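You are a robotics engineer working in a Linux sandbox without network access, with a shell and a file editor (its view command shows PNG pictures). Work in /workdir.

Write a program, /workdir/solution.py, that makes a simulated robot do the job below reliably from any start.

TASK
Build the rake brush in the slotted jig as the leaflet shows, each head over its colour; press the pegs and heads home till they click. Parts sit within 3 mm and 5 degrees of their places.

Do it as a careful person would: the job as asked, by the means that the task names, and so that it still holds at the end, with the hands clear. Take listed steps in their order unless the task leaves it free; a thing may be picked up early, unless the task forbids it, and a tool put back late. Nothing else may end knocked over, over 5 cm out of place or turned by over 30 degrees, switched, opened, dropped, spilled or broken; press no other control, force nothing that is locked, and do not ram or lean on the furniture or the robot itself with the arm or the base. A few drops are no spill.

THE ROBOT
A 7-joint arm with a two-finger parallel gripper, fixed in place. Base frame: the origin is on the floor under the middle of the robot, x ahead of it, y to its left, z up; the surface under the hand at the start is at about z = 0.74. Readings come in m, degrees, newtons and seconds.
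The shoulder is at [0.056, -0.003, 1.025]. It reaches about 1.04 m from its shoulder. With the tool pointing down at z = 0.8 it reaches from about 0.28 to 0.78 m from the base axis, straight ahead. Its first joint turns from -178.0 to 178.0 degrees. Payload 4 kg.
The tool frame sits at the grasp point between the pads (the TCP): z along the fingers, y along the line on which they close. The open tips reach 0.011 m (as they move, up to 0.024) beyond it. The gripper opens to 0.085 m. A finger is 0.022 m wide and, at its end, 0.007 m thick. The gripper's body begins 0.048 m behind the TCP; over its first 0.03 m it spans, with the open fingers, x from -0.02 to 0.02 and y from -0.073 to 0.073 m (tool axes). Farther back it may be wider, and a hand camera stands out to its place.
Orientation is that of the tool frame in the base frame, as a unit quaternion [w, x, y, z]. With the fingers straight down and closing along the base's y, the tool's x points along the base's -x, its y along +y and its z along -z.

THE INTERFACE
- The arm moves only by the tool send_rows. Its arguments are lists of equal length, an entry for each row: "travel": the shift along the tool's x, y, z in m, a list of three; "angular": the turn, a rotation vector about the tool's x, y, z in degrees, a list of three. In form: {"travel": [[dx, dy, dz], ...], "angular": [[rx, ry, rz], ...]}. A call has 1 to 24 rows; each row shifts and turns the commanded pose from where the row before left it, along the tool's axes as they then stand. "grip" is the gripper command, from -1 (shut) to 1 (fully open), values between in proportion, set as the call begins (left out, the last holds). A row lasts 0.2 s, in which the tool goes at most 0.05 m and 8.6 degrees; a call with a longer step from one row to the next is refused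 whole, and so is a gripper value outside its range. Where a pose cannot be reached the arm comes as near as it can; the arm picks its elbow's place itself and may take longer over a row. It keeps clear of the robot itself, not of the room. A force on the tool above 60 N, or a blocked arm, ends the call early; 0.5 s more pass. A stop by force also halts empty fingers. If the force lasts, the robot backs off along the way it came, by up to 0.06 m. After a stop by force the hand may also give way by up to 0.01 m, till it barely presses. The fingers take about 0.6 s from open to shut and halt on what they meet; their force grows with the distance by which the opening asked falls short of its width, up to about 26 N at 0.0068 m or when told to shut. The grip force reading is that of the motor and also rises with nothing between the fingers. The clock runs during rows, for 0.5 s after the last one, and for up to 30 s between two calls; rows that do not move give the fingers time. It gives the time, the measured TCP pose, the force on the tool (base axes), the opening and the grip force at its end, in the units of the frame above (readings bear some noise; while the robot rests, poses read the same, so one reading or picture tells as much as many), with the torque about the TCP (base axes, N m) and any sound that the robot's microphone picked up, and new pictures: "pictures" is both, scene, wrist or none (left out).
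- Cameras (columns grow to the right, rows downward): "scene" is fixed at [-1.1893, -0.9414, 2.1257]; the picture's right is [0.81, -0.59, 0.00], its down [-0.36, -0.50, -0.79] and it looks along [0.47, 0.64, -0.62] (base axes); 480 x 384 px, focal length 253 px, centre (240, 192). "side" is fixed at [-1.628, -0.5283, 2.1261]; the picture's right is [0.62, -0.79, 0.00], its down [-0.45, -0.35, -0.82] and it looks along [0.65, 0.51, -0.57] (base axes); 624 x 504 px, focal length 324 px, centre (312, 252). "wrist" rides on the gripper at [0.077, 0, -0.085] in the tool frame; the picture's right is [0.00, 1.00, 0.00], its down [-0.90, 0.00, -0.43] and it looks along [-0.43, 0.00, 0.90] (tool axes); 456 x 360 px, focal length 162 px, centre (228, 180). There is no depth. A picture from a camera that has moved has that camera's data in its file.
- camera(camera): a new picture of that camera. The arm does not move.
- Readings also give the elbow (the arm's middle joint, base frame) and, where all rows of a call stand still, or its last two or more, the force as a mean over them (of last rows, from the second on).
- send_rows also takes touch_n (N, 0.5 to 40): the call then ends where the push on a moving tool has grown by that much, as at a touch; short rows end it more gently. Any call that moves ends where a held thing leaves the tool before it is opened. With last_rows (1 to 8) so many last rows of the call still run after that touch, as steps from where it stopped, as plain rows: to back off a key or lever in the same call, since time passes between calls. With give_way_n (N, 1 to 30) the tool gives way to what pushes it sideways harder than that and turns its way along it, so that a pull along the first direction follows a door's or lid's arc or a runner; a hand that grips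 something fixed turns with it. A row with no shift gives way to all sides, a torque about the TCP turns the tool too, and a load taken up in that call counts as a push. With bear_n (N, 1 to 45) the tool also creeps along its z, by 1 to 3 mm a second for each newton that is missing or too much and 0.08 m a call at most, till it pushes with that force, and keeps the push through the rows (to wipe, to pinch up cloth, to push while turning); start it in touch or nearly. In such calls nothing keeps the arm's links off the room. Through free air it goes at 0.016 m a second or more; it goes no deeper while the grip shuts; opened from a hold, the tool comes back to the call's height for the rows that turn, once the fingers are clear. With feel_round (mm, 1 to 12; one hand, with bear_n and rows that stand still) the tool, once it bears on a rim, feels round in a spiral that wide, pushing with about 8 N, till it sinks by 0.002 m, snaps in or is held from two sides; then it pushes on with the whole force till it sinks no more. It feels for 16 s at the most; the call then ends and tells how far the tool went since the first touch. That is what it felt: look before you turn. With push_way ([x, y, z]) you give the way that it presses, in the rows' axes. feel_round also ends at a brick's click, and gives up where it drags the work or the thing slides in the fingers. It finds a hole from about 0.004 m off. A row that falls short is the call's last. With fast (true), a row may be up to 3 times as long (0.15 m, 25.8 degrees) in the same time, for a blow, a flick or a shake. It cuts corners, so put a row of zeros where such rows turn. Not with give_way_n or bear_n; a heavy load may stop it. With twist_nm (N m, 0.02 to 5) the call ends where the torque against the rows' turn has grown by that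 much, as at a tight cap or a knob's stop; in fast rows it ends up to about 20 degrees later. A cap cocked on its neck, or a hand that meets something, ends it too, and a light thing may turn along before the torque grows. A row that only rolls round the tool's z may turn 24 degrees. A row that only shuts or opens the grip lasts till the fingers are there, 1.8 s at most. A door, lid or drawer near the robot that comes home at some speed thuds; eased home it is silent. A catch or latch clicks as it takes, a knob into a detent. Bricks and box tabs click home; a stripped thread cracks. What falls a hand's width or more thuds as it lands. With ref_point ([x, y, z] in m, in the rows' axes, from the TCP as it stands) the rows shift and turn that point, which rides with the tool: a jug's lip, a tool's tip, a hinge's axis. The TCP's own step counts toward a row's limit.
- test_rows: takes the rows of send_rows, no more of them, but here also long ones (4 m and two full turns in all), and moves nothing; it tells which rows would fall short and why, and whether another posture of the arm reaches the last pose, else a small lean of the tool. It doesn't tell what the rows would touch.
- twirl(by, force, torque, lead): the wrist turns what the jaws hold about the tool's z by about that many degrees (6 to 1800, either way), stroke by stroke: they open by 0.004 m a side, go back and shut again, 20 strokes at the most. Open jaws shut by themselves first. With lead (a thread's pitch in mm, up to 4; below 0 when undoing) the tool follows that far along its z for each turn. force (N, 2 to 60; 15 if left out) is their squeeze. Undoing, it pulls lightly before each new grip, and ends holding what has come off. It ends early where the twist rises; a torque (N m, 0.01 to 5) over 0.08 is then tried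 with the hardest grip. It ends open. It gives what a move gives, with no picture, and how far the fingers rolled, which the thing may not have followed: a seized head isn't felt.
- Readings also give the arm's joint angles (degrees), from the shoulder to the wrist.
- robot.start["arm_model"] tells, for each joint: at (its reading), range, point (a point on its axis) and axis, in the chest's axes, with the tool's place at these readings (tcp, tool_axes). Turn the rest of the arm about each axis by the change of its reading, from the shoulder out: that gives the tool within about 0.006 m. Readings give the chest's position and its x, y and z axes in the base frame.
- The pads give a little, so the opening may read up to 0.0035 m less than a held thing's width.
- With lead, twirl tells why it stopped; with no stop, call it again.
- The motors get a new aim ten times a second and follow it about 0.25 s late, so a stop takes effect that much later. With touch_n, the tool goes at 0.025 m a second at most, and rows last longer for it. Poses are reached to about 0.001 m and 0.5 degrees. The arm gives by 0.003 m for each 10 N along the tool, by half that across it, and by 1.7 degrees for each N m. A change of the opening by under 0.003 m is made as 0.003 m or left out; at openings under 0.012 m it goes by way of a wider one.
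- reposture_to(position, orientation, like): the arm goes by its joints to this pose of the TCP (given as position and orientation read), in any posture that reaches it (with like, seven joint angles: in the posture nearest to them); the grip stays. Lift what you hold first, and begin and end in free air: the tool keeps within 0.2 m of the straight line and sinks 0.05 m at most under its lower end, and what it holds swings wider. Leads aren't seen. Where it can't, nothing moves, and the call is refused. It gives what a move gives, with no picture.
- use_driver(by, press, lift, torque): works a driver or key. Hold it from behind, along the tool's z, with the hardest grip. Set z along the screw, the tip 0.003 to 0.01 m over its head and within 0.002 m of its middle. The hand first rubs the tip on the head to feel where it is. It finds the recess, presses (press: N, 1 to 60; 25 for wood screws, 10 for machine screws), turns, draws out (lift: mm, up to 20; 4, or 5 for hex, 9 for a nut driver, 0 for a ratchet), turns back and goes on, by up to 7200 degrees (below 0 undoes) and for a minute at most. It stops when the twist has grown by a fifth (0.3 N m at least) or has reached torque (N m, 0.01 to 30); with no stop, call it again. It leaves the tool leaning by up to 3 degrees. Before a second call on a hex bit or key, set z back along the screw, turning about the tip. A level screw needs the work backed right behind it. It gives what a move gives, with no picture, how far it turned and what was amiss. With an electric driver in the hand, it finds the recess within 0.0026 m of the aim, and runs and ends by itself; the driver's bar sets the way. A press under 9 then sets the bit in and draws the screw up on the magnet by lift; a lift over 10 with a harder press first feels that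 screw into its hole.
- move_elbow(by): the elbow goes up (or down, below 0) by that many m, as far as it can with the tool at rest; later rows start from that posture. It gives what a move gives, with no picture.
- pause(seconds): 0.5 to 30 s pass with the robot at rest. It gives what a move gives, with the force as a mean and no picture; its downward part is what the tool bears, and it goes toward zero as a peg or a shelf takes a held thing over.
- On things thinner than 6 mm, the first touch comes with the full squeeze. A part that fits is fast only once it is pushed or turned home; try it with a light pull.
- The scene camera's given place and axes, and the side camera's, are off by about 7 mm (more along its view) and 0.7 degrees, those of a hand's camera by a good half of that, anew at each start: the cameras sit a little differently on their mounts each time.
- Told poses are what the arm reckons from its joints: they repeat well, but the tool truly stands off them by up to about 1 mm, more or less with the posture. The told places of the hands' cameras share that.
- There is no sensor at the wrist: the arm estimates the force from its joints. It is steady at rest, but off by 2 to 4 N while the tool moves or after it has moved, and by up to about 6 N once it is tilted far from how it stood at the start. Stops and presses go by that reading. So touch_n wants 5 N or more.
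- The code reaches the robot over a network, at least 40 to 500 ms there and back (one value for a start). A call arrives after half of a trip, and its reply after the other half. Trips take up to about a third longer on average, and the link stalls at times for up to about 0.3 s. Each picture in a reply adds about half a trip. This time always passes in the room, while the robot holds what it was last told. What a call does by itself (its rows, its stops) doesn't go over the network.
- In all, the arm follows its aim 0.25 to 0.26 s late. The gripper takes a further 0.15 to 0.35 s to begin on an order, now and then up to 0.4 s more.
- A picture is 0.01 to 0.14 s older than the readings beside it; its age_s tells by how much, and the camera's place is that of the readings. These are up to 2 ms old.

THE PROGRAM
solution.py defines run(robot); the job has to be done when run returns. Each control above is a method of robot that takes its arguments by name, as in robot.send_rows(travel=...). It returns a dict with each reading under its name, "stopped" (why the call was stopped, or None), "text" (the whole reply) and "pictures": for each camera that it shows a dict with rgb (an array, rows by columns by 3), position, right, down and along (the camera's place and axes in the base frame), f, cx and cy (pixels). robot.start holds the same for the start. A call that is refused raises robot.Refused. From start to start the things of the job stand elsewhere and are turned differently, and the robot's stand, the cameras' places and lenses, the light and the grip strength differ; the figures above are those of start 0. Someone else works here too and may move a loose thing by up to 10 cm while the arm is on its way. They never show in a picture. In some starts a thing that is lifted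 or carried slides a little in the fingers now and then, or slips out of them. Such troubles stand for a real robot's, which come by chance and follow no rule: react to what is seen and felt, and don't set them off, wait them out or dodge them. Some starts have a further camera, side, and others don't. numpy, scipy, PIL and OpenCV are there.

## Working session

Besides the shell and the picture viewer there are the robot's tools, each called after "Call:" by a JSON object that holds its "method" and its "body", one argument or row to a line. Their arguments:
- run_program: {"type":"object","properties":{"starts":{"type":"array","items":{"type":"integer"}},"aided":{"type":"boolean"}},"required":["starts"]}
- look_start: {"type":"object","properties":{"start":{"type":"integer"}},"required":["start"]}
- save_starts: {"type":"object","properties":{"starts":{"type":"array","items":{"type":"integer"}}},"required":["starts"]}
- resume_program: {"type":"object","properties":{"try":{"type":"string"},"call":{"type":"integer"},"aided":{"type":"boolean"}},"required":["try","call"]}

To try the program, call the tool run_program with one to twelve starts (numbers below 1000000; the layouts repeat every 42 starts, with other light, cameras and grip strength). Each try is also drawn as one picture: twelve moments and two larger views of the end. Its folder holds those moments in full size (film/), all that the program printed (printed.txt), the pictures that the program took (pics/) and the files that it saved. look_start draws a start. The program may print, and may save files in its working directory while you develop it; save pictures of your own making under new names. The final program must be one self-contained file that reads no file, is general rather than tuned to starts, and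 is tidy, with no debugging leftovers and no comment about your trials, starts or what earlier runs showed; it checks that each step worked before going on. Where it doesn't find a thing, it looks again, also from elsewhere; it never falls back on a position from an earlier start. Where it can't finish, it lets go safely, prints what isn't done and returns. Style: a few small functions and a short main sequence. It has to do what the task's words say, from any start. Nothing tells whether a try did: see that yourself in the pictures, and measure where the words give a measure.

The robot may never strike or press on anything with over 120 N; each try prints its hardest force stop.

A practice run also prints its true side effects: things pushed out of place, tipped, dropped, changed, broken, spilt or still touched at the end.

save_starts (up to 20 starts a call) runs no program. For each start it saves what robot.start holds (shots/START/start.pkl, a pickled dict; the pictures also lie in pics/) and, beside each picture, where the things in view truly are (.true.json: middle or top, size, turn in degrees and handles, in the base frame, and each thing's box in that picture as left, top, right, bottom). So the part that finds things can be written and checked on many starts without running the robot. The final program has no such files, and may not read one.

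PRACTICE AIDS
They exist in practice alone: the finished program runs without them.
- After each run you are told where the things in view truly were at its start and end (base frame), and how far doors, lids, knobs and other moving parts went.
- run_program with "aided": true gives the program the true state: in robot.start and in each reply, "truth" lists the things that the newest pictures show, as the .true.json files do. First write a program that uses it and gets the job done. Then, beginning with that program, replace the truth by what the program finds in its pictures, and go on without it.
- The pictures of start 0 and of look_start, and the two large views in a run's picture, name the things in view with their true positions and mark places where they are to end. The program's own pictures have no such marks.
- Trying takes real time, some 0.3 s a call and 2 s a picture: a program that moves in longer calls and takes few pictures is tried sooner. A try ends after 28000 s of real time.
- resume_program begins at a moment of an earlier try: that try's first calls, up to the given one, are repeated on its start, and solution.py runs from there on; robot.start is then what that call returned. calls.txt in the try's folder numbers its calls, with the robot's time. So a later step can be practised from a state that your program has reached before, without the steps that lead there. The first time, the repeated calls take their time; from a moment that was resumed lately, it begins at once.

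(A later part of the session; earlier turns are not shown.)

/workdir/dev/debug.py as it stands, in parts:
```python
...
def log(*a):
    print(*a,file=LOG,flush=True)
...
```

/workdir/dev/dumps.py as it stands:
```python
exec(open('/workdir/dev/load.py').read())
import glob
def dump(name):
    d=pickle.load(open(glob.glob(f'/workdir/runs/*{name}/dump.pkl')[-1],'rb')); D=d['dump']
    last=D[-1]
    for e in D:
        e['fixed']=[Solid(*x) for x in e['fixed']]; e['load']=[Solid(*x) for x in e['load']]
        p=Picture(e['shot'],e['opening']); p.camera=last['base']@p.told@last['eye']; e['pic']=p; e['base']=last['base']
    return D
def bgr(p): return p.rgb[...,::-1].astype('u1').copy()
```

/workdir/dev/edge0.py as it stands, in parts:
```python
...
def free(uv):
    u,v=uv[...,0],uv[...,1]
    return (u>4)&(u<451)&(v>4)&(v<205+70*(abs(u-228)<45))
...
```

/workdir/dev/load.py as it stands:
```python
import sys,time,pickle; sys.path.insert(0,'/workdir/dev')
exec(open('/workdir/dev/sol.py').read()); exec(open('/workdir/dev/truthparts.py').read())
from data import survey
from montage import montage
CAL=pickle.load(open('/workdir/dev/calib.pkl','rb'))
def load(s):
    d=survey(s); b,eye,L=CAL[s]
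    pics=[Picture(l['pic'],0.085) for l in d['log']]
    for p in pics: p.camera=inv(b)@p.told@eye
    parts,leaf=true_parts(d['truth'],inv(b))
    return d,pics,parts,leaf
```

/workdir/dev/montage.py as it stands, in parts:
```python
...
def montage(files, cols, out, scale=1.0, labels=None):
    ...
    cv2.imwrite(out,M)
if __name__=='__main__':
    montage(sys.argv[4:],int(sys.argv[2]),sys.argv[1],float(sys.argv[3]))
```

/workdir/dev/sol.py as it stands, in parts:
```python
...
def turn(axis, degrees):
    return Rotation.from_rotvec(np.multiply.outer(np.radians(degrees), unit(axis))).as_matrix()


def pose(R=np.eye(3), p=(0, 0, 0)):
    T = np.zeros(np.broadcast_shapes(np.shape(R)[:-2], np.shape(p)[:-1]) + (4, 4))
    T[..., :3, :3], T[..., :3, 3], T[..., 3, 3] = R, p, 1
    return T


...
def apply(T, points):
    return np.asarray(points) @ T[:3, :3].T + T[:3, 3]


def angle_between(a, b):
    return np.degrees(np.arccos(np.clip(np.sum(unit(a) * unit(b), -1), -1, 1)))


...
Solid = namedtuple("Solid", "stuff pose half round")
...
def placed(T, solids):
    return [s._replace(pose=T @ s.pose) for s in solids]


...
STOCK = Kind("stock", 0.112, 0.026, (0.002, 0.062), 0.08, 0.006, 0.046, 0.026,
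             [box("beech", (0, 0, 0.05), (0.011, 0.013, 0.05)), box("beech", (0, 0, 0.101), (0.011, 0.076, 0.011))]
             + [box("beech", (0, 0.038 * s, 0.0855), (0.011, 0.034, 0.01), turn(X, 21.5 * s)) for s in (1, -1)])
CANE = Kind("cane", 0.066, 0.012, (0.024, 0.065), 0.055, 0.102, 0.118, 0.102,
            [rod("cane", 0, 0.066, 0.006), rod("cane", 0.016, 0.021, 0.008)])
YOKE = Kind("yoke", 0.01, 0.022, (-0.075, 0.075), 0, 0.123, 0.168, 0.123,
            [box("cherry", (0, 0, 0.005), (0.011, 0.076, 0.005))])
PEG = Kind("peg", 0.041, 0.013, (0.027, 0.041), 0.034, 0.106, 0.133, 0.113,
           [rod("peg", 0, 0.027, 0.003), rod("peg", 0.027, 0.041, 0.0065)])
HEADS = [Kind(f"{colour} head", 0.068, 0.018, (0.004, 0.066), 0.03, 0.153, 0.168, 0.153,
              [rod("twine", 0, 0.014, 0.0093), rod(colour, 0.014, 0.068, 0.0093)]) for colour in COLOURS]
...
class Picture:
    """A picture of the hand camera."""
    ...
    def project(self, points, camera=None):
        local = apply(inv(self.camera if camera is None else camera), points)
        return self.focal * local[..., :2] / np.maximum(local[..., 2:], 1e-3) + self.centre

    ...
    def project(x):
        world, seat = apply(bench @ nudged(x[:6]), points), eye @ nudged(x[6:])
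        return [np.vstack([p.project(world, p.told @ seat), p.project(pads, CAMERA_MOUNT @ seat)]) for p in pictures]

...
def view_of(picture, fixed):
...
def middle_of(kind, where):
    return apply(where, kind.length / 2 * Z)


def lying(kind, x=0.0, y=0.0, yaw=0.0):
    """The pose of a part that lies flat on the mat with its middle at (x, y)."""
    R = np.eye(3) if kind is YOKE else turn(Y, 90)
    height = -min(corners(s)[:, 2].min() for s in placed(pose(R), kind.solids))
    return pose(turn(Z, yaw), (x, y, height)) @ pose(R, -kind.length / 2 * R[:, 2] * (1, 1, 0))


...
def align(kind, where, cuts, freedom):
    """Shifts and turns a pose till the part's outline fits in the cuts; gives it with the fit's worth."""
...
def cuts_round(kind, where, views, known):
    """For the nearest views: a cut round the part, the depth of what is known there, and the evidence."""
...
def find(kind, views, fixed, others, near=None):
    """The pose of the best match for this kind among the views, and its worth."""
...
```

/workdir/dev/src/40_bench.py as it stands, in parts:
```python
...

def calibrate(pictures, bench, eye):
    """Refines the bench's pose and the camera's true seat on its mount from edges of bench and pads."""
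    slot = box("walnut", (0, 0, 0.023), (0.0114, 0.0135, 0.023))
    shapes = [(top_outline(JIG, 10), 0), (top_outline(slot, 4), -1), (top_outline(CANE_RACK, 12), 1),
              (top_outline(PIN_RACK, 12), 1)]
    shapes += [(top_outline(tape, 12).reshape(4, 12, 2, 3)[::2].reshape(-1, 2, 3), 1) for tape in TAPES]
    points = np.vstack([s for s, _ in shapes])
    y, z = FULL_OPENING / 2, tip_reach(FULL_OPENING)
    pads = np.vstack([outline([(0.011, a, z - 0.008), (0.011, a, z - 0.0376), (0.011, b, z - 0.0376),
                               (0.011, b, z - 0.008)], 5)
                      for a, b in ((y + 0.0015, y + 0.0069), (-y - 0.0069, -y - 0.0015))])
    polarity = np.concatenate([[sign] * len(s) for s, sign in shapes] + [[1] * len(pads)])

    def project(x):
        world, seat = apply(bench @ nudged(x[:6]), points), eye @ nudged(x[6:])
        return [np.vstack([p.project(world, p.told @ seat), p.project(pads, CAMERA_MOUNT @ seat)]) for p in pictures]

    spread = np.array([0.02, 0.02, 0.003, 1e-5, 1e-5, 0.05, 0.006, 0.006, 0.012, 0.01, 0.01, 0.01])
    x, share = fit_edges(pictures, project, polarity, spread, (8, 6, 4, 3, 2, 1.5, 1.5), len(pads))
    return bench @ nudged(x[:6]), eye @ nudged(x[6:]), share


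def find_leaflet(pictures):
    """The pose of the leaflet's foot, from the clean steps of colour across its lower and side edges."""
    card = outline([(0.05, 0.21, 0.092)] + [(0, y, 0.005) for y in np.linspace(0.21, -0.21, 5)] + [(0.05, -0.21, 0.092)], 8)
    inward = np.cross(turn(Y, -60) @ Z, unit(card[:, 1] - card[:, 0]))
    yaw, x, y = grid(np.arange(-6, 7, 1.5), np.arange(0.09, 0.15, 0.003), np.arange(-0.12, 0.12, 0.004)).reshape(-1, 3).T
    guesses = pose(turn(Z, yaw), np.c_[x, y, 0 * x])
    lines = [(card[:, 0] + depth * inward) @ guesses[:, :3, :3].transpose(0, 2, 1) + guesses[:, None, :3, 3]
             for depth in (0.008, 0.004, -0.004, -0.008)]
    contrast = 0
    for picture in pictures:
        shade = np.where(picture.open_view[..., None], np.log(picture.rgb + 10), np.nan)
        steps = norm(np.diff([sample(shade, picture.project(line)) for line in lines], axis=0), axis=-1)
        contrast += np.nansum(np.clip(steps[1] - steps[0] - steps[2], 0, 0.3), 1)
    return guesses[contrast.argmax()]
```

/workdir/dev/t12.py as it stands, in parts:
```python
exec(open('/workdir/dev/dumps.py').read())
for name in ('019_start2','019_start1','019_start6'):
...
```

```bash
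cd /workdir/runs; cat > ../dev/ctx.sh <<'E'
#!/bin/bash
# ctx.sh run pattern before after : lines round the first match
n=$(grep -n -m1 -F -- "$2" /workdir/runs/$1/log.txt | cut -d: -f1); sed -n "$((n-$3)),$((n+$4))p" /workdir/runs/$1/log.txt | sed 's/; the commanded pose.*//; s/stopped in row//' | cut -c1-170
E
chmod +x ../dev/ctx.sh; ../dev/ctx.sh 020_start7 'held peg true-est [2.3' 9 19; echo ====; ../dev/ctx.sh 020_start3 'held peg true-est [0.1, -1.7' 9 19; echo ====;  ../dev/ctx.sh 020_start0 '!! pick' 7 1
```

```text
   #239 t375 send {'grip': -0.29} [-70.0, -59.7, 102.8] w30.4 [-1.6, 1.1, 0.1]  
   #240 t377 repo  [-70.0, -58.8, 202.2] w30.4 [-0.5, 1.6, 0.1]  
   #241 t382 repo  [-92.7, -46.2, 181.6] w30.4 [-2.2, 0.5, 0.1]  
   #242 t386 repo  [-116.3, -33.3, 161.4] w30.4 [-2.1, 0.1, -0.2]  
   #243 t388 repo  [-115.8, -33.4, 61.5] w30.4 [-3.8, 0.2, 0.5]  
   #244 t390 send {'touch_n': 7} [-115.3, -32.6, 26.8] w30.4 [-1.1, 0.9, 2.2]  
   #245 t391 send {'grip': -1.0} [-115.9, -33.7, 26.9] w13.3 [-1.5, 0.1, 2.3]  
   #246 t392 send  [-116.2, -33.3, 61.9] w13.3 [-1.7, 0.4, -0.1]  
   #247 t393 send  [-116.2, -33.2, 61.9] w13.3 [-1.7, 0.4, 0.1]  
   held peg true-est [2.3, 0.1, 1.5] tilt 89/90
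   #248 t394 repo  [-116.6, -33.4, 122.3] w13.3 [-3.7, 0.6, 1.5]  
   #249 t398 repo  [-63.1, -58.7, 188.5] w12.9 [-1.6, 2.2, 0.4]  
   #250 t401 repo  [-10.2, -84.1, 255.3] w12.9 [-0.2, 0.6, 1.0]  
   #251 t402 repo  [-10.0, -83.9, 194.6] w12.9 [0.1, -0.0, 0.9]  
   #252 t403 send  [-10.5, -84.0, 185.1] w12.9 [-0.2, -0.7, -0.8]  
   #253 t404 send  [-10.5, -83.9, 185.2] w12.9 [-0.3, -0.5, -0.7]  
   hover peg true-est [0.3, -2.3, -0.8] tilt 2/0
   #254 t405 send {'touch_n': 7} [-9.8, -84.1, 176.3] w12.9 [-0.4, 2.8, 1.4]  2: TOUCH
   #255 t407 send {'bear_n': 10} [-9.6, -84.3, 175.1] w12.9 [-0.8, 2.6, 10.0]  
   #256 t408 send  [-9.1, -84.2, 174.9] w12.9 [-1.6, 3.2, 11.0]  
   #257 t409 send {'touch_n': 7} [-8.1, -83.7, 172.3] w12.9 [-0.7, 0.5, 1.4]  1: TOUCH
   #258 t410 send  [-9.6, -84.5, 170.6] w12.9 [-0.4, 0.6, 1.9]  
   #259 t411 send  [-9.8, -84.3, 170.1] w12.9 [-0.6, 0.2, 4.2]  
   #260 t412 send  [-9.6, -84.7, 169.9] w12.9 [-1.3, 0.3, 6.4]  
   #261 t413 send  [-9.4, -84.8, 169.5] w12.9 [-0.9, 0.0, 9.7]  
   #262 t413 send  [-9.3, -84.8, 169.3] w12.9 [-1.0, 0.0, 9.6]  
   before release peg true-est [-2.3, -4.5, 4.7] tilt 14/1
   #263 t414 send  [-9.4, -84.6, 169.8] w12.9 [0.0, 0.8, 3.0]  
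   #264 t415 send {'grip': -0.48} [-9.5, -84.6, 169.6] w21.7 [-0.1, 0.1, 1.2]  
====
  located peg [-117.0, 271.0, 6.0] true-est [-0.1, -1.8, 1.7] tilt 90/82 1.4s
  pick cost 2.5 w13/30 [-117.0, 297.0, 28.0] z [-0.  -0.6 -0.8] goal [0.0, 66.0, 113.0] put z [ 0.    0.71 -0.71]
   #361 t726 send {'grip': -0.29} [-70.4, 269.9, 102.4] w30.0 [0.1, -0.5, 0.3]  
   #362 t729 repo  [-93.5, 283.7, 82.5] w30.0 [0.5, 0.8, -0.3]  
   #363 t732 repo  [-116.8, 297.3, 63.4] w30.0 [1.2, -0.5, -2.0]  
   #364 t734 send {'touch_n': 7} [-116.5, 297.4, 27.9] w30.0 [1.3, -0.1, -0.8]  
   #365 t736 send {'grip': -1.0} [-116.6, 297.3, 28.0] w12.8 [1.3, -0.2, -0.8]  
   #366 t737 send  [-117.1, 297.2, 63.4] w12.8 [0.6, -0.3, 0.2]  
   #367 t738 send  [-117.1, 297.2, 62.9] w12.8 [0.8, 0.3, 0.2]  
   held peg true-est [0.1, -1.7, 1.3] tilt 88/82
   #368 t742 repo  [-58.6, 172.8, 130.1] w12.8 [-0.1, -0.8, -0.3]  
   #369 t745 repo  [0.1, 47.2, 197.5] w12.8 [-0.7, -0.2, 0.5]  
   #370 t746 send  [0.0, 47.5, 187.6] w12.8 [-1.1, -1.2, 0.0]  
   #371 t747 send  [0.0, 47.9, 187.1] w12.8 [-0.8, -2.1, 0.2]  
   hover peg true-est [-0.7, -1.5, -1.5] tilt 6/0
   #372 t749 send {'touch_n': 7} [0.8, 48.6, 182.3] w12.8 [-1.2, -0.3, 2.3]  2: TOUCH
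   #373 t751 send {'bear_n': 10} [0.5, 48.0, 181.5] w12.8 [-1.0, -0.7, 9.6]  
   #374 t768 send {'bear_n': 10, 'feel_round': 5} [-1.1, 52.2, 176.3] w12.8 [-2.6, -0.8, 6.4]  {'the tool went since the first touch': [-0.0017, 0.0043, -0.0052]}
   #375 t769 send  [-0.4, 53.3, 176.0] w12.8 [-1.2, -0.5, 6.6]  
   #376 t771 send {'touch_n': 7} [-0.4, 54.1, 174.2] w12.8 [-1.3, -0.2, 1.5]  1: TOUCH
   #377 t772 send  [-0.3, 54.1, 174.2] w12.8 [-1.6, -0.4, 1.9]  
   #378 t774 send  [-0.3, 55.7, 173.1] w12.8 [-1.6, 0.6, 5.3]  
   #379 t775 send  [-0.1, 56.2, 173.2] w12.8 [-1.3, 1.4, 7.1]  
   #380 t776 send  [-0.1, 56.3, 173.0] w12.8 [-1.2, 1.7, 10.0]  
   #381 t777 send  [0.0, 56.4, 172.9] w12.8 [-1.1, 1.9, 9.9]  
   before release peg true-est [-0.6, -3.7, 5.8] tilt 19/1
   #382 t779 send  [0.7, 57.5, 173.5] w12.8 [-1.2, -0.7, 0.0]  
   #383 t780 send {'grip': -0.49} [0.8, 57.7, 173.7] w21.6 [-1.3, -0.8, -0.1]  
   #384 t782 send  [-2.1, 28.9, 201.6] w21.6 [-1.8, -0.1, 0.2]  
====
  plan_parking True 1.5s
  pick cost 3.0 w13/30 [123.0, 238.0, 30.0] z [ 0.24  0.09 -0.97] goal [-120.0, -21.0, 7.0] put z [ 0.   -0.13 -0.99]
   #323 t536 send {'grip': -0.29} [46.0, 296.6, 66.7] w30.4 [-0.5, 1.1, -0.5]  
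   #324 t539 repo  [123.3, 238.0, 65.8] w30.4 [-3.0, 3.0, -1.2]  
   #325 t541 send {'touch_n': 7} [122.9, 238.2, 29.5] w30.4 [0.0, 0.8, -1.2]  
   #326 t542 send {'grip': -1.0} [122.8, 238.4, 29.5] w0.0 [0.4, 0.7, 1.3]  
   #327 t543 send {'grip': -0.29} [122.8, 238.5, 29.6] w30.1 [0.5, 0.6, 1.3]  
!! pick the fingers missed the peg
   #328 t544 send  [122.3, 238.4, 59.4] w30.1 [-1.3, 2.1, -2.6]  
```

```bash
cd /workdir/dev && cat montage.py; cat > t13.py <<'E'
exec(open('/workdir/dev/dumps.py').read())
def draw(p,solids,img,s,o,col):
    for so in solids:
        if so.round:
            a=np.linspace(0,2*np.pi,25)
            for zz in (-1,1):
                pts=p.project(apply(so.pose,np.c_[so.half[0]*np.cos(a),so.half[0]*np.sin(a),0*a+zz*so.half[2]]))
                cv2.polylines(img,[np.int32(((pts+0.5)-o)*s*16)],False,col,1,cv2.LINE_AA,4)
def tile(e,s=3,size=150,overlay=True):
    p=e['pic']; k={k.name:k for k in [STOCK,CANE,YOKE,PEG]+HEADS}[e['kind']]
    c=p.project(middle_of(k,e['where'])[None])[0]; o=np.clip((c-size/2).round(),0,[456-size,360-size]).astype(int)
    img=cv2.resize(e['shot']['rgb'][o[1]:o[1]+size,o[0]:o[0]+size,::-1],None,fx=s,fy=s,interpolation=cv2.INTER_CUBIC)
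    if overlay: draw(p,placed(e['where'],k.solids),img,s,o,(0,255,0))
    cv2.putText(img,'%s %s %d'%(e['tag'],e['kind'],e['n']),(3,14),0,0.5,(0,0,255),1)
    return img
if __name__=='__main__':
    T=[]
    for name,lo,hi in (('020_start7',246,263),('020_start3',367,382),('020_start5',370,392)):
        T+=[tile(e) for e in dump(name) if e.get('tag') and lo<=e['n']<=hi][:3]
    cv2.imwrite('/workdir/view/a.png',np.vstack([np.hstack(T[i:i+3]) for i in range(0,len(T)-2,3)]))
E
python t13.py
```

```text
import sys, cv2, numpy as np
def montage(files, cols, out, scale=1.0, labels=None):
    ims=[cv2.imread(f) if isinstance(f,str) else f for f in files]
    h=max(i.shape[0] for i in ims); w=max(i.shape[1] for i in ims)
    h=int(h*scale); w=int(w*scale)
    rows=(len(ims)+cols-1)//cols
    M=np.zeros((rows*h,cols*w,3),np.uint8)
    for k,im in enumerate(ims):
        im=cv2.resize(im,None,fx=scale,fy=scale,interpolation=cv2.INTER_CUBIC if scale>1 else cv2.INTER_AREA)[:h,:w]
        cv2.putText(im,str(labels[k] if labels else k),(4,16),cv2.FONT_HERSHEY_SIMPLEX,0.55,(0,255,255),2)
        M[k//cols*h:k//cols*h+im.shape[0],k%cols*w:k%cols*w+im.shape[1]]=im
    cv2.imwrite(out,M)
if __name__=='__main__':
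    montage(sys.argv[4:],int(sys.argv[2]),sys.argv[1],float(sys.argv[3]))
```

View /workdir/view/a.png

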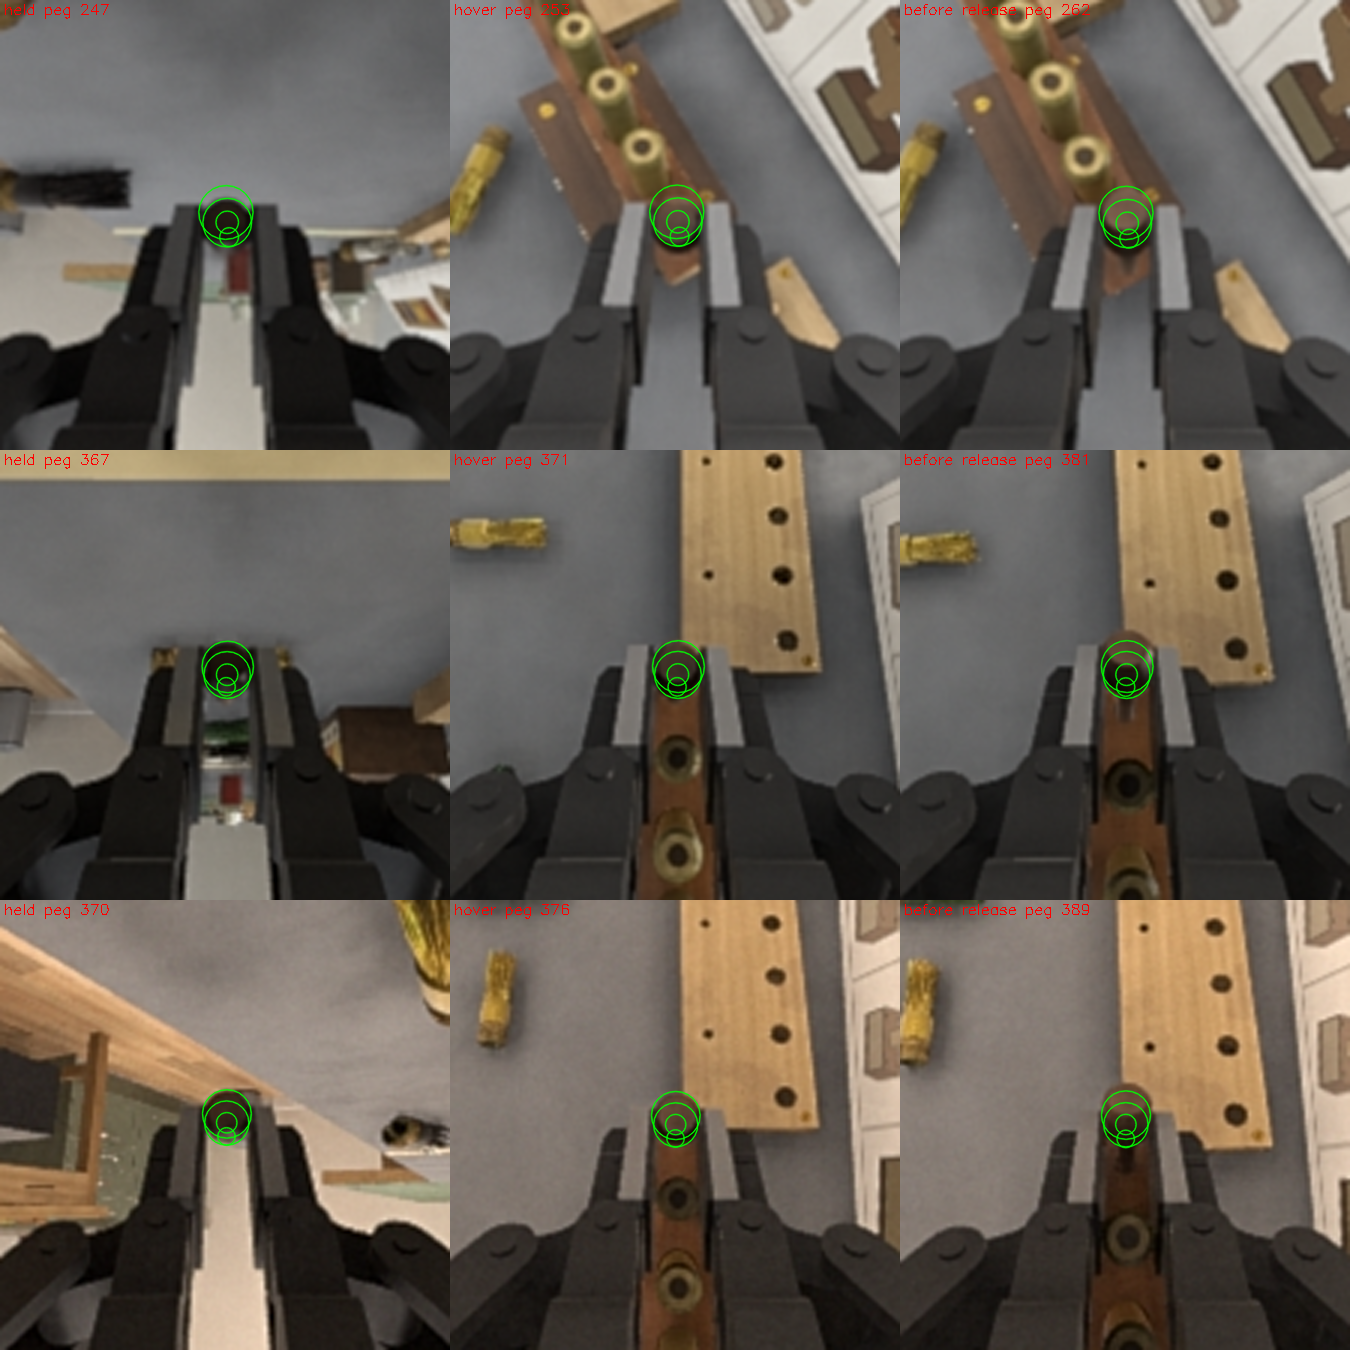

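```bash
cd /workdir/dev && cat >> dumps.py <<'E'
KINDS={k.name:k for k in [STOCK,CANE,YOKE,PEG]+HEADS}
def tname(kind): return {'stock':'brush stock','cane':'short cane','yoke':'brush yoke','peg':'locking peg'}.get(kind.name) or kind.name.replace(' head',' brush head')
def true_of(e):
    k=KINDS[e['kind']]; L=[t for t in e['truth'] if t['name']==tname(k)]; m=middle_of(k,e['where'])
    if not L: return None
    t=min(L,key=lambda t:norm(apply(e['base'],t['centre'])-m)); d=apply(e['base'],t['centre'])-m
    return (d,t) if norm(d)<0.03 else None
E
cat > t14.py <<'E'
exec(open('/workdir/dev/dumps.py').read())
np.set_printoptions(precision=1,suppress=True,linewidth=150)
for name in sys.argv[1:]:
    D=dump(name); out=[]; E=[e for e in D if e.get('tag') in('held','hover')]; H=[];V=[]
    for a,b in zip(E,E[1:]):
        if a['tag']=='held' and b['tag']=='hover':
            ta,tb=true_of(a),true_of(b)
            if ta and tb:
                da,db=ta[0]@a['tool'][:3,:3]*1000,tb[0]@b['tool'][:3,:3]*1000; H.append(ta[0]*1000); V.append(tb[0]*1000)
                if norm(da-db)>1.8: print('  ',a['kind'],a['n'],da,db,norm(da-db).round(1),ta[1]['tilt'],tb[1]['tilt'])
    print(name,len(H),'held',np.median(H,0),np.std(H,0),'hover',np.median(V,0),np.std(V,0), 'z0 %.1f'%(inv(D[-1]['base'])[2,3]*1000),'eye',D[-1]['eye'][:3,3]*1000)
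E
python t14.py 020_start{0,2,3,4,5,7,8,9}
```

```text
   stock 99 [ 0.2 -0.4 -2.4] [ 2.1  0.7 -1.1] 2.5 90 0
   heather head 529 [-0.6 -0.3 -0.4] [-2.1  0.3 -1.1] 1.8 90 1
   pine head 602 [ 1.8  0.3 -0.2] [-0.   0.9 -0.9] 2.0 90 90
   flax head 660 [-1.1 -0.3 -5.7] [ 0.2  1.2 -5.9] 2.0 87 1
020_start0 19 held [0.4 0.1 1.2] [1.  1.1 1.1] hover [0.  0.3 1.4] [1.  1.2 0.6] z0 738.6 eye [ 0.5 -1.7 13.3]
   heather head 423 [-0.8  0.1 -0.6] [6.  0.9 2.1] 7.4 90 1
020_start2 16 held [0.  0.  0.1] [0.5 5.7 0.5] hover [-0.2  0.  -0.1] [0.5 5.8 1.6] z0 739.8 eye [-2.4 -3.8  4.2]
020_start3 13 held [-0.2 -0.6  0.1] [0.4 0.4 0.6] hover [-0.4 -0.4  0.4] [0.4 0.4 0.8] z0 739.7 eye [-1.5 -2.7  0.5]
   stock 64 [0.9 0.1 0.7] [-0.1  0.2 -0.9] 1.9 90 0
   cane 184 [ 0.2 -0.   0.5] [-0.   0.6 -1.3] 1.8 0 1
   rush head 430 [ 0.5  0.3 -0.8] [-0.2 -0.7  0.6] 1.8 90 1
   pine head 525 [ 0.9  0.3 -0.9] [0.6 0.8 2.7] 3.7 90 2
020_start4 15 held [-0.3  0.   0.1] [0.4 0.6 0.6] hover [-0.5 -0.2  0. ] [0.4 0.5 1.1] z0 740.0 eye [-1.4 -2.9  5.3]
020_start5 18 held [-0.5  0.4 -0.5] [0.4 0.5 0.7] hover [-0.   0.4 -0.1] [0.3 0.6 0.8] z0 740.3 eye [-0.7 -3.2 -7.6]
020_start7 9 held [1.1 0.4 0.7] [0.6 0.4 0.4] hover [ 0.5 -0.1  1. ] [0.5 0.9 0.7] z0 739.0 eye [ 3.  -0.9  4.9]
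   hemp head 357 [-1.9 -1.2 -0.2] [ 1.6 -0.3  1.7] 4.1 90 3
020_start8 15 held [ 0.4 -0.3 -0.1] [0.6 0.4 0.4] hover [ 0.1 -0.2  0.2] [0.3 0.5 0.7] z0 739.8 eye [-0.8  2.5  4.1]
020_start9 7 held [-0.6 -0.9  0.1] [0.5 0.3 0.6] hover [-0.5 -0.5 -0. ] [0.6 0.6 0.8] z0 740.2 eye [-0.9 -1.7 -3.3]
```

```bash
cd /workdir/dev && grep -H '^calib' ../runs/0{19,20}*/log.txt | sed 's/.*runs.//'; grep -H 'mounted stock' ../runs/0{19,20}*/log.txt | sed 's/.*runs.//'; cat > t15.py <<'E'
exec(open('/workdir/dev/dumps.py').read())
np.set_printoptions(precision=1,suppress=True,linewidth=150)
import inspect
src=open('/workdir/dev/src/40_bench.py').read(); src=src[src.index('def calibrate'):src.index('def find_leaflet')]
for name in sys.argv[1:]:
    D=dump(name); i=[k for k,e in enumerate(D) if e['parts']][0]; pics=[e['pic'] for e in D[i-11:i]]
    b0=inv(D[-1]['base']); b0[2,3]=0.74
    for zs in ('0.003','0.0001'):
        exec(src.replace('0.02, 0.02, 0.003','0.02, 0.02, '+zs))
        b,eye,sh=calibrate(pics,b0,np.eye(4))
        print(name,zs,b[:3,3]*1000,eye[:3,3]*1000,np.degrees(Rotation.from_matrix(eye[:3,:3]).as_rotvec())*10,round(sh,3))
E
python t15.py 020_start{0,2,3,4,5,7,8,9}
```

```text
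019_start1/log.txt:calib 0.91 [670.2, -101.2, 740.7] yaw -0.03 [-0.6, -0.4, -4.3] 0.4s
019_start2/log.txt:calib 0.86 [570.0, 0.0, 739.7] yaw 0.07 [-2.4, -3.9, 4.3] 0.3s
019_start6/log.txt:calib 0.94 [569.6, -49.4, 739.5] yaw 0.10 [0.9, -1.6, 2.8] 0.3s
020_start0/log.txt:calib 0.93 [438.2, -509.4, 738.6] yaw -44.99 [0.5, -1.7, 13.3] 0.3s
020_start2/log.txt:calib 0.87 [570.2, 0.2, 739.8] yaw 0.10 [-2.4, -3.8, 4.2] 0.4s
020_start3/log.txt:calib 0.92 [620.5, -99.5, 739.7] yaw 0.06 [-1.5, -2.7, 0.5] 0.4s
020_start4/log.txt:calib 0.91 [670.6, -49.8, 740.0] yaw 0.07 [-1.4, -2.9, 5.3] 0.2s
020_start5/log.txt:calib 0.92 [620.4, -100.4, 740.3] yaw -0.03 [-0.7, -3.2, -7.6] 0.3s
020_start7/log.txt:calib 0.87 [519.1, -150.4, 739.0] yaw 0.03 [3.0, -0.9, 4.9] 0.3s
020_start8/log.txt:calib 0.93 [619.8, -149.9, 739.8] yaw 0.06 [-0.8, 2.5, 4.1] 0.3s
020_start9/log.txt:calib 0.89 [671.1, -99.2, 740.2] yaw 0.15 [-0.9, -1.7, -3.3] 0.3s
019_start1/log.txt:   mounted stock true-est [-0.2, 1.2, -0.7] tilt 0/0
019_start2/log.txt:   mounted stock true-est [-0.0, -0.0, 0.3] tilt 0/0
019_start6/log.txt:   mounted stock true-est [0.4, -0.6, 0.5] tilt 0/0
020_start0/log.txt:   mounted stock true-est [-0.4, 0.1, 1.4] tilt 0/0
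020_start2/log.txt:   mounted stock true-est [-0.2, -0.2, 0.2] tilt 0/0
020_start3/log.txt:   mounted stock true-est [-0.5, -0.5, 0.3] tilt 0/0
020_start4/log.txt:   mounted stock true-est [-0.6, -0.2, 0.0] tilt 0/0
020_start5/log.txt:   mounted stock true-est [-0.4, 0.4, -0.3] tilt 0/0
020_start7/log.txt:   mounted stock true-est [0.9, 0.4, 1.0] tilt 0/0
020_start8/log.txt:   mounted stock true-est [0.2, -0.1, 0.2] tilt 0/0
020_start9/log.txt:   mounted stock true-est [-1.1, -0.8, -0.2] tilt 0/0
020_start0 0.003 [ 438.2 -509.4  738.6] [ 0.5 -1.7 13.3] [ 1.1 -4.8  5.8] 0.927
020_start0 0.0001 [ 438.1 -509.2  740. ] [ 0.4 -1.2 12. ] [ 1.3 -4.8  5.8] 0.911
020_start2 0.003 [570.2   0.1 739.8] [-2.4 -3.8  4.2] [-0.6  0.2  1. ] 0.877
020_start2 0.0001 [570.2   0.2 740. ] [-2.4 -3.8  4. ] [-0.7  0.2  0.9] 0.878
020_start3 0.003 [620.5 -99.5 739.8] [-1.5 -2.7  0.5] [ 1.5  0.  -3.3] 0.925
020_start3 0.0001 [620.5 -99.4 740. ] [-1.6 -2.8  0.3] [ 1.3  0.1 -3.2] 0.921
020_start4 0.003 [670.6 -49.8 740. ] [-1.4 -2.9  5.3] [ 0.6 -2.5 -1.1] 0.905
020_start4 0.0001 [670.6 -49.8 740. ] [-1.4 -2.9  5.3] [ 0.6 -2.5 -1.1] 0.906
020_start5 0.003 [ 620.4 -100.4  740.3] [-0.7 -3.2 -7.6] [ 0.2 -2.3  0.3] 0.919
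020_start5 0.0001 [ 620.4 -100.5  740. ] [-0.7 -3.2 -7.3] [ 0.5 -2.2  0.4] 0.92
020_start7 0.003 [ 519.1 -150.4  739. ] [ 3.  -0.9  4.9] [-2.2  0.7 -3.7] 0.871
020_start7 0.0001 [ 519.  -150.4  740. ] [ 2.9 -0.5  4.1] [-2.1  0.6 -3.6] 0.862
020_start8 0.003 [ 619.8 -149.9  739.8] [-0.8  2.5  4.1] [-1.   3.9 -1.9] 0.932
020_start8 0.0001 [ 619.8 -149.9  740. ] [-0.8  2.5  3.9] [-1.2  3.9 -1.9] 0.932
020_start9 0.003 [671.1 -99.2 740.2] [-0.9 -1.7 -3.3] [ 4.1  1.8 -6. ] 0.893
020_start9 0.0001 [671.1 -99.2 740. ] [-0.9 -1.6 -3.1] [ 4.2  1.9 -6. ] 0.892
```

```bash
cd /workdir/dev && cat > t12.py <<'E'
exec(open('/workdir/dev/dumps.py').read())
import os
def cases(name,what):
  D=dump(name); log=open(glob.glob(f'/workdir/runs/{name}/log.txt')[0]).read().split('\n')
  for i,l in enumerate(log):
    if 'located '+what in l:
        n=int([x for x in log[:i] if x.startswith('   #')][-1].split()[0][1:]); E=[e for e in D if e['n']<=n][-2:]
        c=np.array(eval(l[l.index('['):l.index(']')+1]))/1000
        yield l,E,c
if __name__=='__main__':
 for name in sys.argv[1:]:
  for l,E,c in cases(name,'peg'):
        views=[view_of(e['pic'],e['fixed']) for e in E]
        w,worth=find(PEG,views,E[0]['fixed'],[],c); w=lying(PEG,*middle_of(PEG,w)[:2],np.degrees(np.arctan2(w[1,2],w[0,2]))); cuts=cuts_round(PEG,w,views,E[0]['fixed']); out=[]
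        for t in (0,8):
            g=w @ pose(p=0.027 * Z) @ pose(turn(Y, -t)) @ pose(p=-0.027 * Z)
            f,v=align(PEG,g,cuts,(0.05, 0.05, 1e-6, 1e-5, 1e-5, 0.5)); f1,v1=align(PEG,g,cuts,(0.05, 0.05, 0.01, 1e-5, 1e-5, 0.5)); f2,v2=align(PEG,f1,cuts,(0.05, 0.05, 0.01, 0.5, 0.5, 0.5))
            out.append('%.3f zfree %.3f z%.1f free %.0f z%.1f %.3f'%(v,v1,middle_of(PEG,f1)[2]*1000,angle_between(f2[:3,2],Z),middle_of(PEG,f2)[2]*1000,v2))
        print(name[4:],l[l.index('tilt'):][:10],*out,sep=' | ')
E
python t12.py 019_start2 020_start{0,2,3,4,5,7,8,9}
```

```text
start2 | tilt 90/90 | 0.798 zfree 0.584 z83.4 free 92 z85.3 0.530 | 0.799 zfree 0.584 z81.9 free 93 z84.7 0.558
start2 | tilt 90/90 | 0.740 zfree 0.723 z20.2 free 84 z21.7 0.457 | 0.748 zfree 0.732 z18.6 free 71 z28.0 0.182
start2 | tilt 90/90 | 0.723 zfree 0.730 z69.4 free 89 z75.6 0.684 | 0.731 zfree 0.716 z69.1 free 74 z74.7 0.571
start2 | tilt 82/90 | 0.663 zfree 0.680 z5.7 free 81 z5.6 0.722 | 0.726 zfree 0.726 z5.6 free 81 z5.6 0.721
start2 | tilt 90/90 | 0.718 zfree 0.715 z6.2 free 89 z6.2 0.721 | 0.694 zfree 0.691 z6.1 free 89 z6.2 0.721
start0 | tilt 90/82 | 0.657 zfree 0.667 z5.8 free 89 z5.8 0.668 | 0.666 zfree 0.667 z5.6 free 89 z5.8 0.666
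start0 | tilt 82/82 | 0.655 zfree 0.661 z6.1 free 80 z5.9 0.710 | 0.711 zfree 0.709 z6.0 free 80 z5.9 0.713
start0 | tilt 90/82 | 0.652 zfree 0.663 z5.3 free 89 z5.3 0.664 | 0.672 zfree 0.676 z5.1 free 89 z5.4 0.662
start0 | tilt 90/82 | 0.652 zfree 0.660 z5.5 free 92 z5.6 0.649 | 0.662 zfree 0.661 z5.5 free 92 z5.5 0.648
start0 | tilt 90/82 | 0.651 zfree 0.667 z4.8 free 91 z5.0 0.662 | 0.665 zfree 0.668 z5.3 free 91 z5.0 0.661
start0 | tilt 90/90 | 0.695 zfree 0.695 z6.3 free 91 z6.4 0.692 | 0.659 zfree 0.661 z6.6 free 91 z6.4 0.696
start2 | tilt 90/90 | 0.639 zfree 0.633 z7.6 free 92 z7.6 0.624 | 0.610 zfree 0.607 z7.4 free 92 z7.6 0.623
start2 | tilt 90/90 | 0.740 zfree 0.740 z6.5 free 91 z6.4 0.738 | 0.708 zfree 0.707 z6.6 free 91 z6.5 0.739
start2 | tilt 90/90 | 0.691 zfree 0.693 z6.3 free 92 z6.5 0.687 | 0.669 zfree 0.667 z6.2 free 92 z6.5 0.686
start2 | tilt 90/90 | 0.708 zfree 0.729 z6.0 free 89 z5.8 0.718 | 0.699 zfree 0.700 z5.8 free 89 z5.8 0.713
start3 | tilt 90/90 | 0.692 zfree 0.695 z6.1 free 91 z6.1 0.692 | 0.674 zfree 0.674 z6.1 free 91 z6.1 0.694
start3 | tilt 90/90 | 0.609 zfree 0.613 z6.1 free 89 z6.1 0.613 | 0.587 zfree 0.591 z6.0 free 89 z6.1 0.614
start3 | tilt 90/90 | 0.666 zfree 0.672 z6.1 free 91 z6.0 0.666 | 0.639 zfree 0.642 z6.1 free 91 z6.1 0.669
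start3 | tilt 90/82 | 0.648 zfree 0.666 z5.5 free 91 z5.4 0.665 | 0.643 zfree 0.646 z5.4 free 90 z5.5 0.669
start4 | tilt 90/90 | 0.755 zfree 0.756 z6.5 free 90 z6.4 0.749 | 0.728 zfree 0.733 z6.5 free 90 z6.5 0.749
start4 | tilt 90/90 | 0.600 zfree 0.596 z7.1 free 92 z7.2 0.591 | 0.589 zfree 0.585 z6.3 free 91 z7.2 0.589
start4 | tilt 90/90 | 0.735 zfree 0.749 z5.8 free 89 z5.9 0.747 | 0.733 zfree 0.733 z5.7 free 89 z5.9 0.748
start5 | tilt 90/90 | 0.746 zfree 0.758 z5.7 free 90 z5.7 0.754 | 0.725 zfree 0.725 z5.6 free 90 z5.7 0.758
start5 | tilt 90/90 | 0.756 zfree 0.757 z6.4 free 90 z6.4 0.757 | 0.716 zfree 0.718 z6.3 free 90 z6.4 0.754
start5 | tilt 90/90 | 0.743 zfree 0.752 z5.8 free 90 z5.8 0.748 | 0.721 zfree 0.720 z5.9 free 90 z5.8 0.747
start7 | tilt 90/90 | 0.706 zfree 0.709 z7.3 free 90 z7.3 0.709 | 0.661 zfree 0.680 z7.5 free 90 z7.3 0.708
start7 | tilt 90/90 | 0.715 zfree 0.712 z7.3 free 89 z7.3 0.719 | 0.675 zfree 0.697 z7.5 free 90 z7.3 0.716
start8 | tilt 90/90 | 0.750 zfree 0.750 z6.4 free 91 z6.3 0.752 | 0.716 zfree 0.718 z6.5 free 91 z6.4 0.752
start8 | tilt 90/90 | 0.722 zfree 0.725 z6.2 free 89 z6.2 0.727 | 0.697 zfree 0.700 z6.4 free 89 z6.2 0.720
start9 | tilt 90/82 | 0.688 zfree 0.707 z5.4 free 90 z5.3 0.706 | 0.693 zfree 0.695 z5.6 free 90 z5.3 0.709
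```

```bash
cd /workdir/dev && cat > t16.py <<'E'
exec(open('/workdir/dev/t12.py').read().split("if __name__")[0])
np.set_printoptions(precision=1,suppress=True,linewidth=150)
CASES=[]
for name in sys.argv[1:]:
  for l,E,c in cases(name,''):
    k=KINDS[l.split('located ')[1].split(' [')[0]]
    if k is CANE: continue
    e=E[-1]; L=[t for t in e['truth'] if t['name']==tname(k)]
    if not L: continue
    t=min(L,key=lambda t:norm(apply(e['base'],t['centre'])-c)); tc=apply(e['base'],t['centre'])
    others=[s for n,w,m in e['parts'] if w is not None and not (n==k.name and norm(middle_of(k,w)-c)<0.035) for s in placed(w,KINDS[n].solids)]
    guess=min([w for n,w,m in e['parts'] if n==k.name and w is not None],key=lambda w:norm(middle_of(k,w)-c),default=None)
    CASES.append(dict(name=name,n=e['n'],kind=k.name,pics=[(x['shot'],x['opening'],x['pic'].camera) for x in E],fixed=[tuple(s) for s in e['fixed']],others=[tuple(s) for s in others],guess=guess,tc=tc,t=t,line=l))
pickle.dump(CASES,open('/workdir/dev/cache/located.pkl','wb')); print(len(CASES))
E
python t16.py 019_start{1,2,6} 020_start{0,2,3,4,5,7,8,9}
cat > t17.py <<'E'
exec(open('/workdir/dev/dumps.py').read())
np.set_printoptions(precision=1,suppress=True,linewidth=150)
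def load_case(c):
    pics=[]
    for shot,o,cam in c['pics']: pics.append(Picture(shot,o)); pics[-1].camera=cam
    fixed=[Solid(*s) for s in c['fixed']]
    return KINDS[c['kind']],[view_of(p,fixed) for p in pics],fixed+[Solid(*s) for s in c['others']]
CASES=pickle.load(open('/workdir/dev/cache/located.pkl','rb'))
if __name__=='__main__':
  for c in CASES:
    if c['guess'] is None: continue
    k,views,known=load_case(c); guess=c['guess']
    cuts=cuts_round(k,guess,views,known); axis = guess[:3, 0 if k is YOKE else 2]
    guess = lying(k, *middle_of(k, guess)[:2], np.degrees(np.arctan2(axis[1], axis[0])))
    flat,w=align(k,guess,cuts,(0.05, 0.05, 1e-6, 1e-5, 1e-5, 0.5)); free,fw=align(k,flat,cuts,(0.05,0.05,0.02,0.5,0.5,0.5))
    d=(c['tc']-middle_of(k,free))*1000; rot=angle_between(flat[2,:3],free[2,:3]) if k in (STOCK,YOKE) else abs(90-angle_between(free[:3,2],Z))
    print(c['name'][4:],c['n'],k.name[:5],'%.2f %.2f'%(w,fw),'up %.1f'%((middle_of(k,free)-middle_of(k,flat))[2]*1000),'rot %.1f'%rot,'err',d,'tilt %d/%.0f'%(c['t']['tilt'],angle_between(free[:3,2],Z)))
E
python t17.py > cache/t17.out; python - <<'E'
import re,numpy as np
L=open('/workdir/dev/cache/t17.out').read().split('\n')[:-1]
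R={}
for l in L:
    up=float(re.search(r'up (\S+)',l).group(1)); rot=float(re.search(r'rot (\S+)',l).group(1))
    if abs(up)>1.5 or rot>3: print(l)
    else: R.setdefault(l.split()[2],[]).append((up,rot))
for k,v in R.items(): print(k,len(v),np.mean(v,0).round(1),np.std(v,0).round(1))
E
```

```text
111
start1 42 peg 0.70 0.71 up 0.6 rot 4.1 err [-0.   1.5 -1.8] tilt 90/86
start1 68 heath 0.61 0.62 up -3.2 rot 1.9 err [-0.5 -0.8  2.2] tilt 90/92
start1 239 yoke 0.70 0.71 up 0.9 rot 17.1 err [-0.   0.9 -1.6] tilt 0/17
start1 313 peg 0.64 0.70 up -1.1 rot 9.2 err [ 0.   1.  -1.2] tilt 82/81
start1 399 heath 0.63 0.62 up -2.3 rot 4.0 err [-1.4  0.3  1.2] tilt 90/94
start1 433 rush  0.72 0.72 up -2.0 rot 5.4 err [0.6 2.  0.9] tilt 90/95
start1 487 pine  0.64 0.66 up -1.7 rot 1.0 err [-1.  -0.2  0.6] tilt 90/89
start1 519 flax  0.66 0.68 up -1.8 rot 2.7 err [0.5 0.7 0.7] tilt 90/87
start2 101 stock 0.91 0.90 up 1.9 rot 1.2 err [-0.3  0.1 -1.6] tilt 90/91
start2 140 stock 0.91 0.90 up 1.7 rot 0.7 err [ 0.1  0.3 -1.4] tilt 90/91
start2 265 yoke 0.73 0.75 up 0.9 rot 13.0 err [-0.6  0.5 -0.5] tilt 0/13
start2 290 peg 0.69 0.42 up 17.9 rot 18.3 err [-58.5  99.6 -18. ] tilt 90/72
start2 322 peg 0.61 0.56 up 50.4 rot 19.5 err [-77.1 109.9 -50.5] tilt 90/71
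start2 354 peg 0.66 0.72 up -0.9 rot 8.9 err [-0.7  0.9 -0.3] tilt 82/81
start6 46 heath 0.59 0.53 up -2.0 rot 0.3 err [-1.2 -0.9  2.1] tilt 90/90
start6 200 yoke 0.64 0.67 up 1.2 rot 20.6 err [ 0.1  0.5 -0.8] tilt 0/21
start6 376 heath 0.63 0.68 up -2.3 rot 2.0 err [ 1.1 -1.7  2.5] tilt 90/88
start6 443 pine  0.64 0.68 up -2.3 rot 2.9 err [ 1.6 -0.4  2.5] tilt 90/87
start6 479 flax  0.60 0.62 up -1.8 rot 2.0 err [-0.7  0.2  2. ] tilt 90/88
start0 275 peg 0.65 0.71 up -0.6 rot 10.1 err [-0.1 -0.   0.5] tilt 82/80
start0 381 peg 0.65 0.67 up -1.6 rot 0.3 err [-0.4  0.   3.5] tilt 90/90
start0 499 heath 0.59 0.66 up -3.3 rot 6.9 err [-0.1 -0.8  4.4] tilt 90/97
start0 522 heath 0.61 0.66 up -3.4 rot 0.2 err [1.2 0.9 4.5] tilt 90/90
start0 560 rush  0.69 0.71 up -1.8 rot 1.7 err [ 0.4 -0.1  2.9] tilt 90/92
start0 596 pine  0.58 0.63 up -3.5 rot 1.7 err [ 0.6 -1.2  4.6] tilt 90/88
start0 654 flax  0.58 0.64 up 10.5 rot 2.3 err [ 0.9 -0.6  2.6] tilt 90/88
start2 104 stock 0.91 0.90 up 1.9 rot 1.1 err [-0.2  0.  -1.6] tilt 90/91
start2 242 yoke 0.74 0.75 up 0.5 rot 12.3 err [-0.6  0.5 -0.3] tilt 0/12
start2 417 heath 0.62 0.62 up -2.8 rot 0.5 err [1.  0.4 2.7] tilt 90/91
start2 479 heath 0.65 0.66 up -2.7 rot 0.4 err [0.7 0.3 2.6] tilt 90/90
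start2 517 heath 0.66 0.69 up -2.6 rot 0.0 err [1.1 0.3 2.5] tilt 90/90
start3 121 stock 0.95 0.94 up 2.1 rot 1.0 err [-0.8 -0.5 -1.8] tilt 90/91
start3 259 yoke 0.72 0.72 up -0.2 rot 11.4 err [-1.7  0.2  0.5] tilt 0/11
start3 263 flax  0.60 0.67 up 4.7 rot 14.8 err [-1.2  0.4  1.3] tilt 80/75
start3 286 yoke 0.73 0.74 up 0.3 rot 16.1 err [-1.3 -0.4 -0.1] tilt 0/16
start4 56 stock 0.94 0.93 up 2.0 rot 0.7 err [-0.8 -0.7 -2. ] tilt 90/91
start4 206 yoke 0.69 0.70 up 0.6 rot 3.1 err [-0.8 -0.3 -0.6] tilt 0/3
start4 387 heath 0.70 0.73 up -2.4 rot 1.2 err [0.  0.2 2.1] tilt 90/91
start4 457 pine  0.66 0.71 up -3.9 rot 1.8 err [-0.7 -0.   3.6] tilt 90/88
start5 99 stock 0.93 0.93 up 1.7 rot 1.0 err [-1.1  0.3 -2. ] tilt 90/91
start5 237 yoke 0.54 0.55 up 1.7 rot 27.5 err [ 1.1 -0.7 -2. ] tilt 0/27
start5 241 flax  0.58 0.66 up 8.3 rot 2.3 err [-0.1  1.6  1. ] tilt 91/88
start5 261 yoke 0.58 0.60 up 0.1 rot 22.0 err [ 0.4  0.4 -0.4] tilt 0/22
start5 265 rush  0.66 0.70 up 3.4 rot 13.1 err [-0.7  1.1  2. ] tilt 79/77
start5 287 yoke 0.64 0.65 up -0.4 rot 14.5 err [-0.1  0.7  0.1] tilt 0/15
start5 454 heath 0.65 0.68 up -3.7 rot 4.0 err [0.9 0.3 3.1] tilt 90/94
start5 488 rush  0.71 0.75 up -2.6 rot 0.6 err [ 0.1 -0.   2. ] tilt 90/91
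start5 521 pine  0.70 0.73 up -1.7 rot 2.0 err [-0.4  0.6  1. ] tilt 90/88
start7 72 stock 0.93 0.92 up 2.2 rot 0.7 err [ 0.5  0.7 -1.3] tilt 90/91
start7 210 yoke 0.66 0.67 up 1.9 rot 16.3 err [ 0.2  0.8 -1. ] tilt 0/16
start8 195 yoke 0.66 0.68 up 2.2 rot 21.5 err [ 0.7 -1.7 -1.9] tilt 0/22
start8 199 hemp  0.69 0.74 up 4.7 rot 10.9 err [0.1 0.3 1.2] tilt 79/79
start8 221 yoke 0.71 0.73 up 0.7 rot 18.1 err [ 0.4 -0.3 -0.4] tilt 0/18
start8 388 heath 0.61 0.55 up -3.0 rot 8.7 err [ 1.1 -1.7  3. ] tilt 90/99
start8 421 rush  0.70 0.72 up -1.7 rot 1.3 err [-0.4  0.3  1.7] tilt 90/91
start8 458 pine  0.68 0.69 up -2.2 rot 0.8 err [ 1.1 -0.7  2.1] tilt 90/89
start8 494 flax  0.65 0.67 up -2.0 rot 0.4 err [-0.  -0.7  1.9] tilt 90/90
stock 5 [1.  0.7] [0.6 0.2]
peg 29 [-0.2  1. ] [0.7 0.6]
hemp 11 [-0.4  1. ] [0.7 0.6]
rush 3 [-1.3  1.2] [0.1 0.7]
yoke 1 [0.2 0.3] [0. 0.]
pine 4 [-0.5  1.4] [0.2 0.6]
flax 1 [-1.2  2.1] [0. 0.]
```

```bash
cd /workdir/runs; grep -n -E 'pick cost|located peg|!!|grip.: -1' 020_start0/log.txt | sed -n '/located peg \[123/,$p' | head -14 | cut -c1-180; cd ../dev; cat > t18.py <<'E'
exec(open('/workdir/dev/t13.py').read().split("if __name__")[0])
D=dump('020_start0'); T=[]
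for e in D:
    if 318<=e['n']<=385 and len(T)<12:
        p=e['pic']; c=p.project(np.array([[0.145,0.26,0.006]]))[0]
        if p.camera[2,3]<0.22 and 60<c[0]<400 and 60<c[1]<300:
            o=np.clip((c-75).round(),0,[306,210]).astype(int); im=cv2.resize(e['shot']['rgb'][o[1]:o[1]+150,o[0]:o[0]+150,::-1],None,fx=2.5,fy=2.5,interpolation=cv2.INTER_CUBIC); cv2.putText(im,str(e['n']),(3,14),0,0.5,(0,0,255),1); T.append(im)
montage(T,3,'/workdir/view/a.png')
E
python t18.py
```

```text
423:  located peg [123.0, 252.0, 6.0] true-est [-0.1, 0.0, 1.8] tilt 90/82 1.8s
426:  pick cost 3.0 w13/30 [123.0, 238.0, 30.0] z [ 0.24  0.09 -0.97] goal [-120.0, -21.0, 7.0] put z [ 0.   -0.13 -0.99]
430:   #326 t542 send {'grip': -1.0} [122.8, 238.4, 29.5] w0.0 [0.4, 0.7, 1.3]  
432:!! pick the fingers missed the peg
472:  located peg [170.0, 273.0, 6.0] true-est [-0.4, 0.4, 2.8] tilt 90/82 1.2s
475:  pick cost 5.4 w13/39 [163.0, 265.0, 27.0] z [ 0.55 -0.45 -0.7 ] goal [-120.0, -21.0, 7.0] put z [ 0.    0.61 -0.79]
480:   #357 t620 send {'grip': -1.0} [162.3, 264.9, 26.6] w16.6 [-3.3, 0.6, -0.8]  
482:!! pick the fingers missed the peg
520:  located peg [167.0, 269.0, 6.0] true-est [-0.4, 0.1, 2.8] tilt 90/82 1.3s
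523:  pick cost 6.2 w13/39 [157.0, 261.0, 27.0] z [ 0.5  -0.51 -0.7 ] goal [-120.0, -21.0, 7.0] put z [ 0.    0.61 -0.79]
528:   #386 t692 send {'grip': -1.0} [157.2, 260.3, 26.8] w12.8 [-4.5, 0.5, 1.1]  
554:  located peg [-123.0, 3.0, 6.0] true-est [-0.1, 0.4, 0.9] tilt 90/90 2.0s
555:  pick cost 3.0 w13/30 [-124.0, 30.0, 27.0] z [ 0.05 -0.71 -0.71] goal [0.0, 66.0, 113.0] put z [ 0.35 -0.61 -0.71]
560:   #411 t740 send {'grip': -1.0} [-124.3, 30.1, 26.7] w12.8 [-3.7, 1.4, 0.4]  
```

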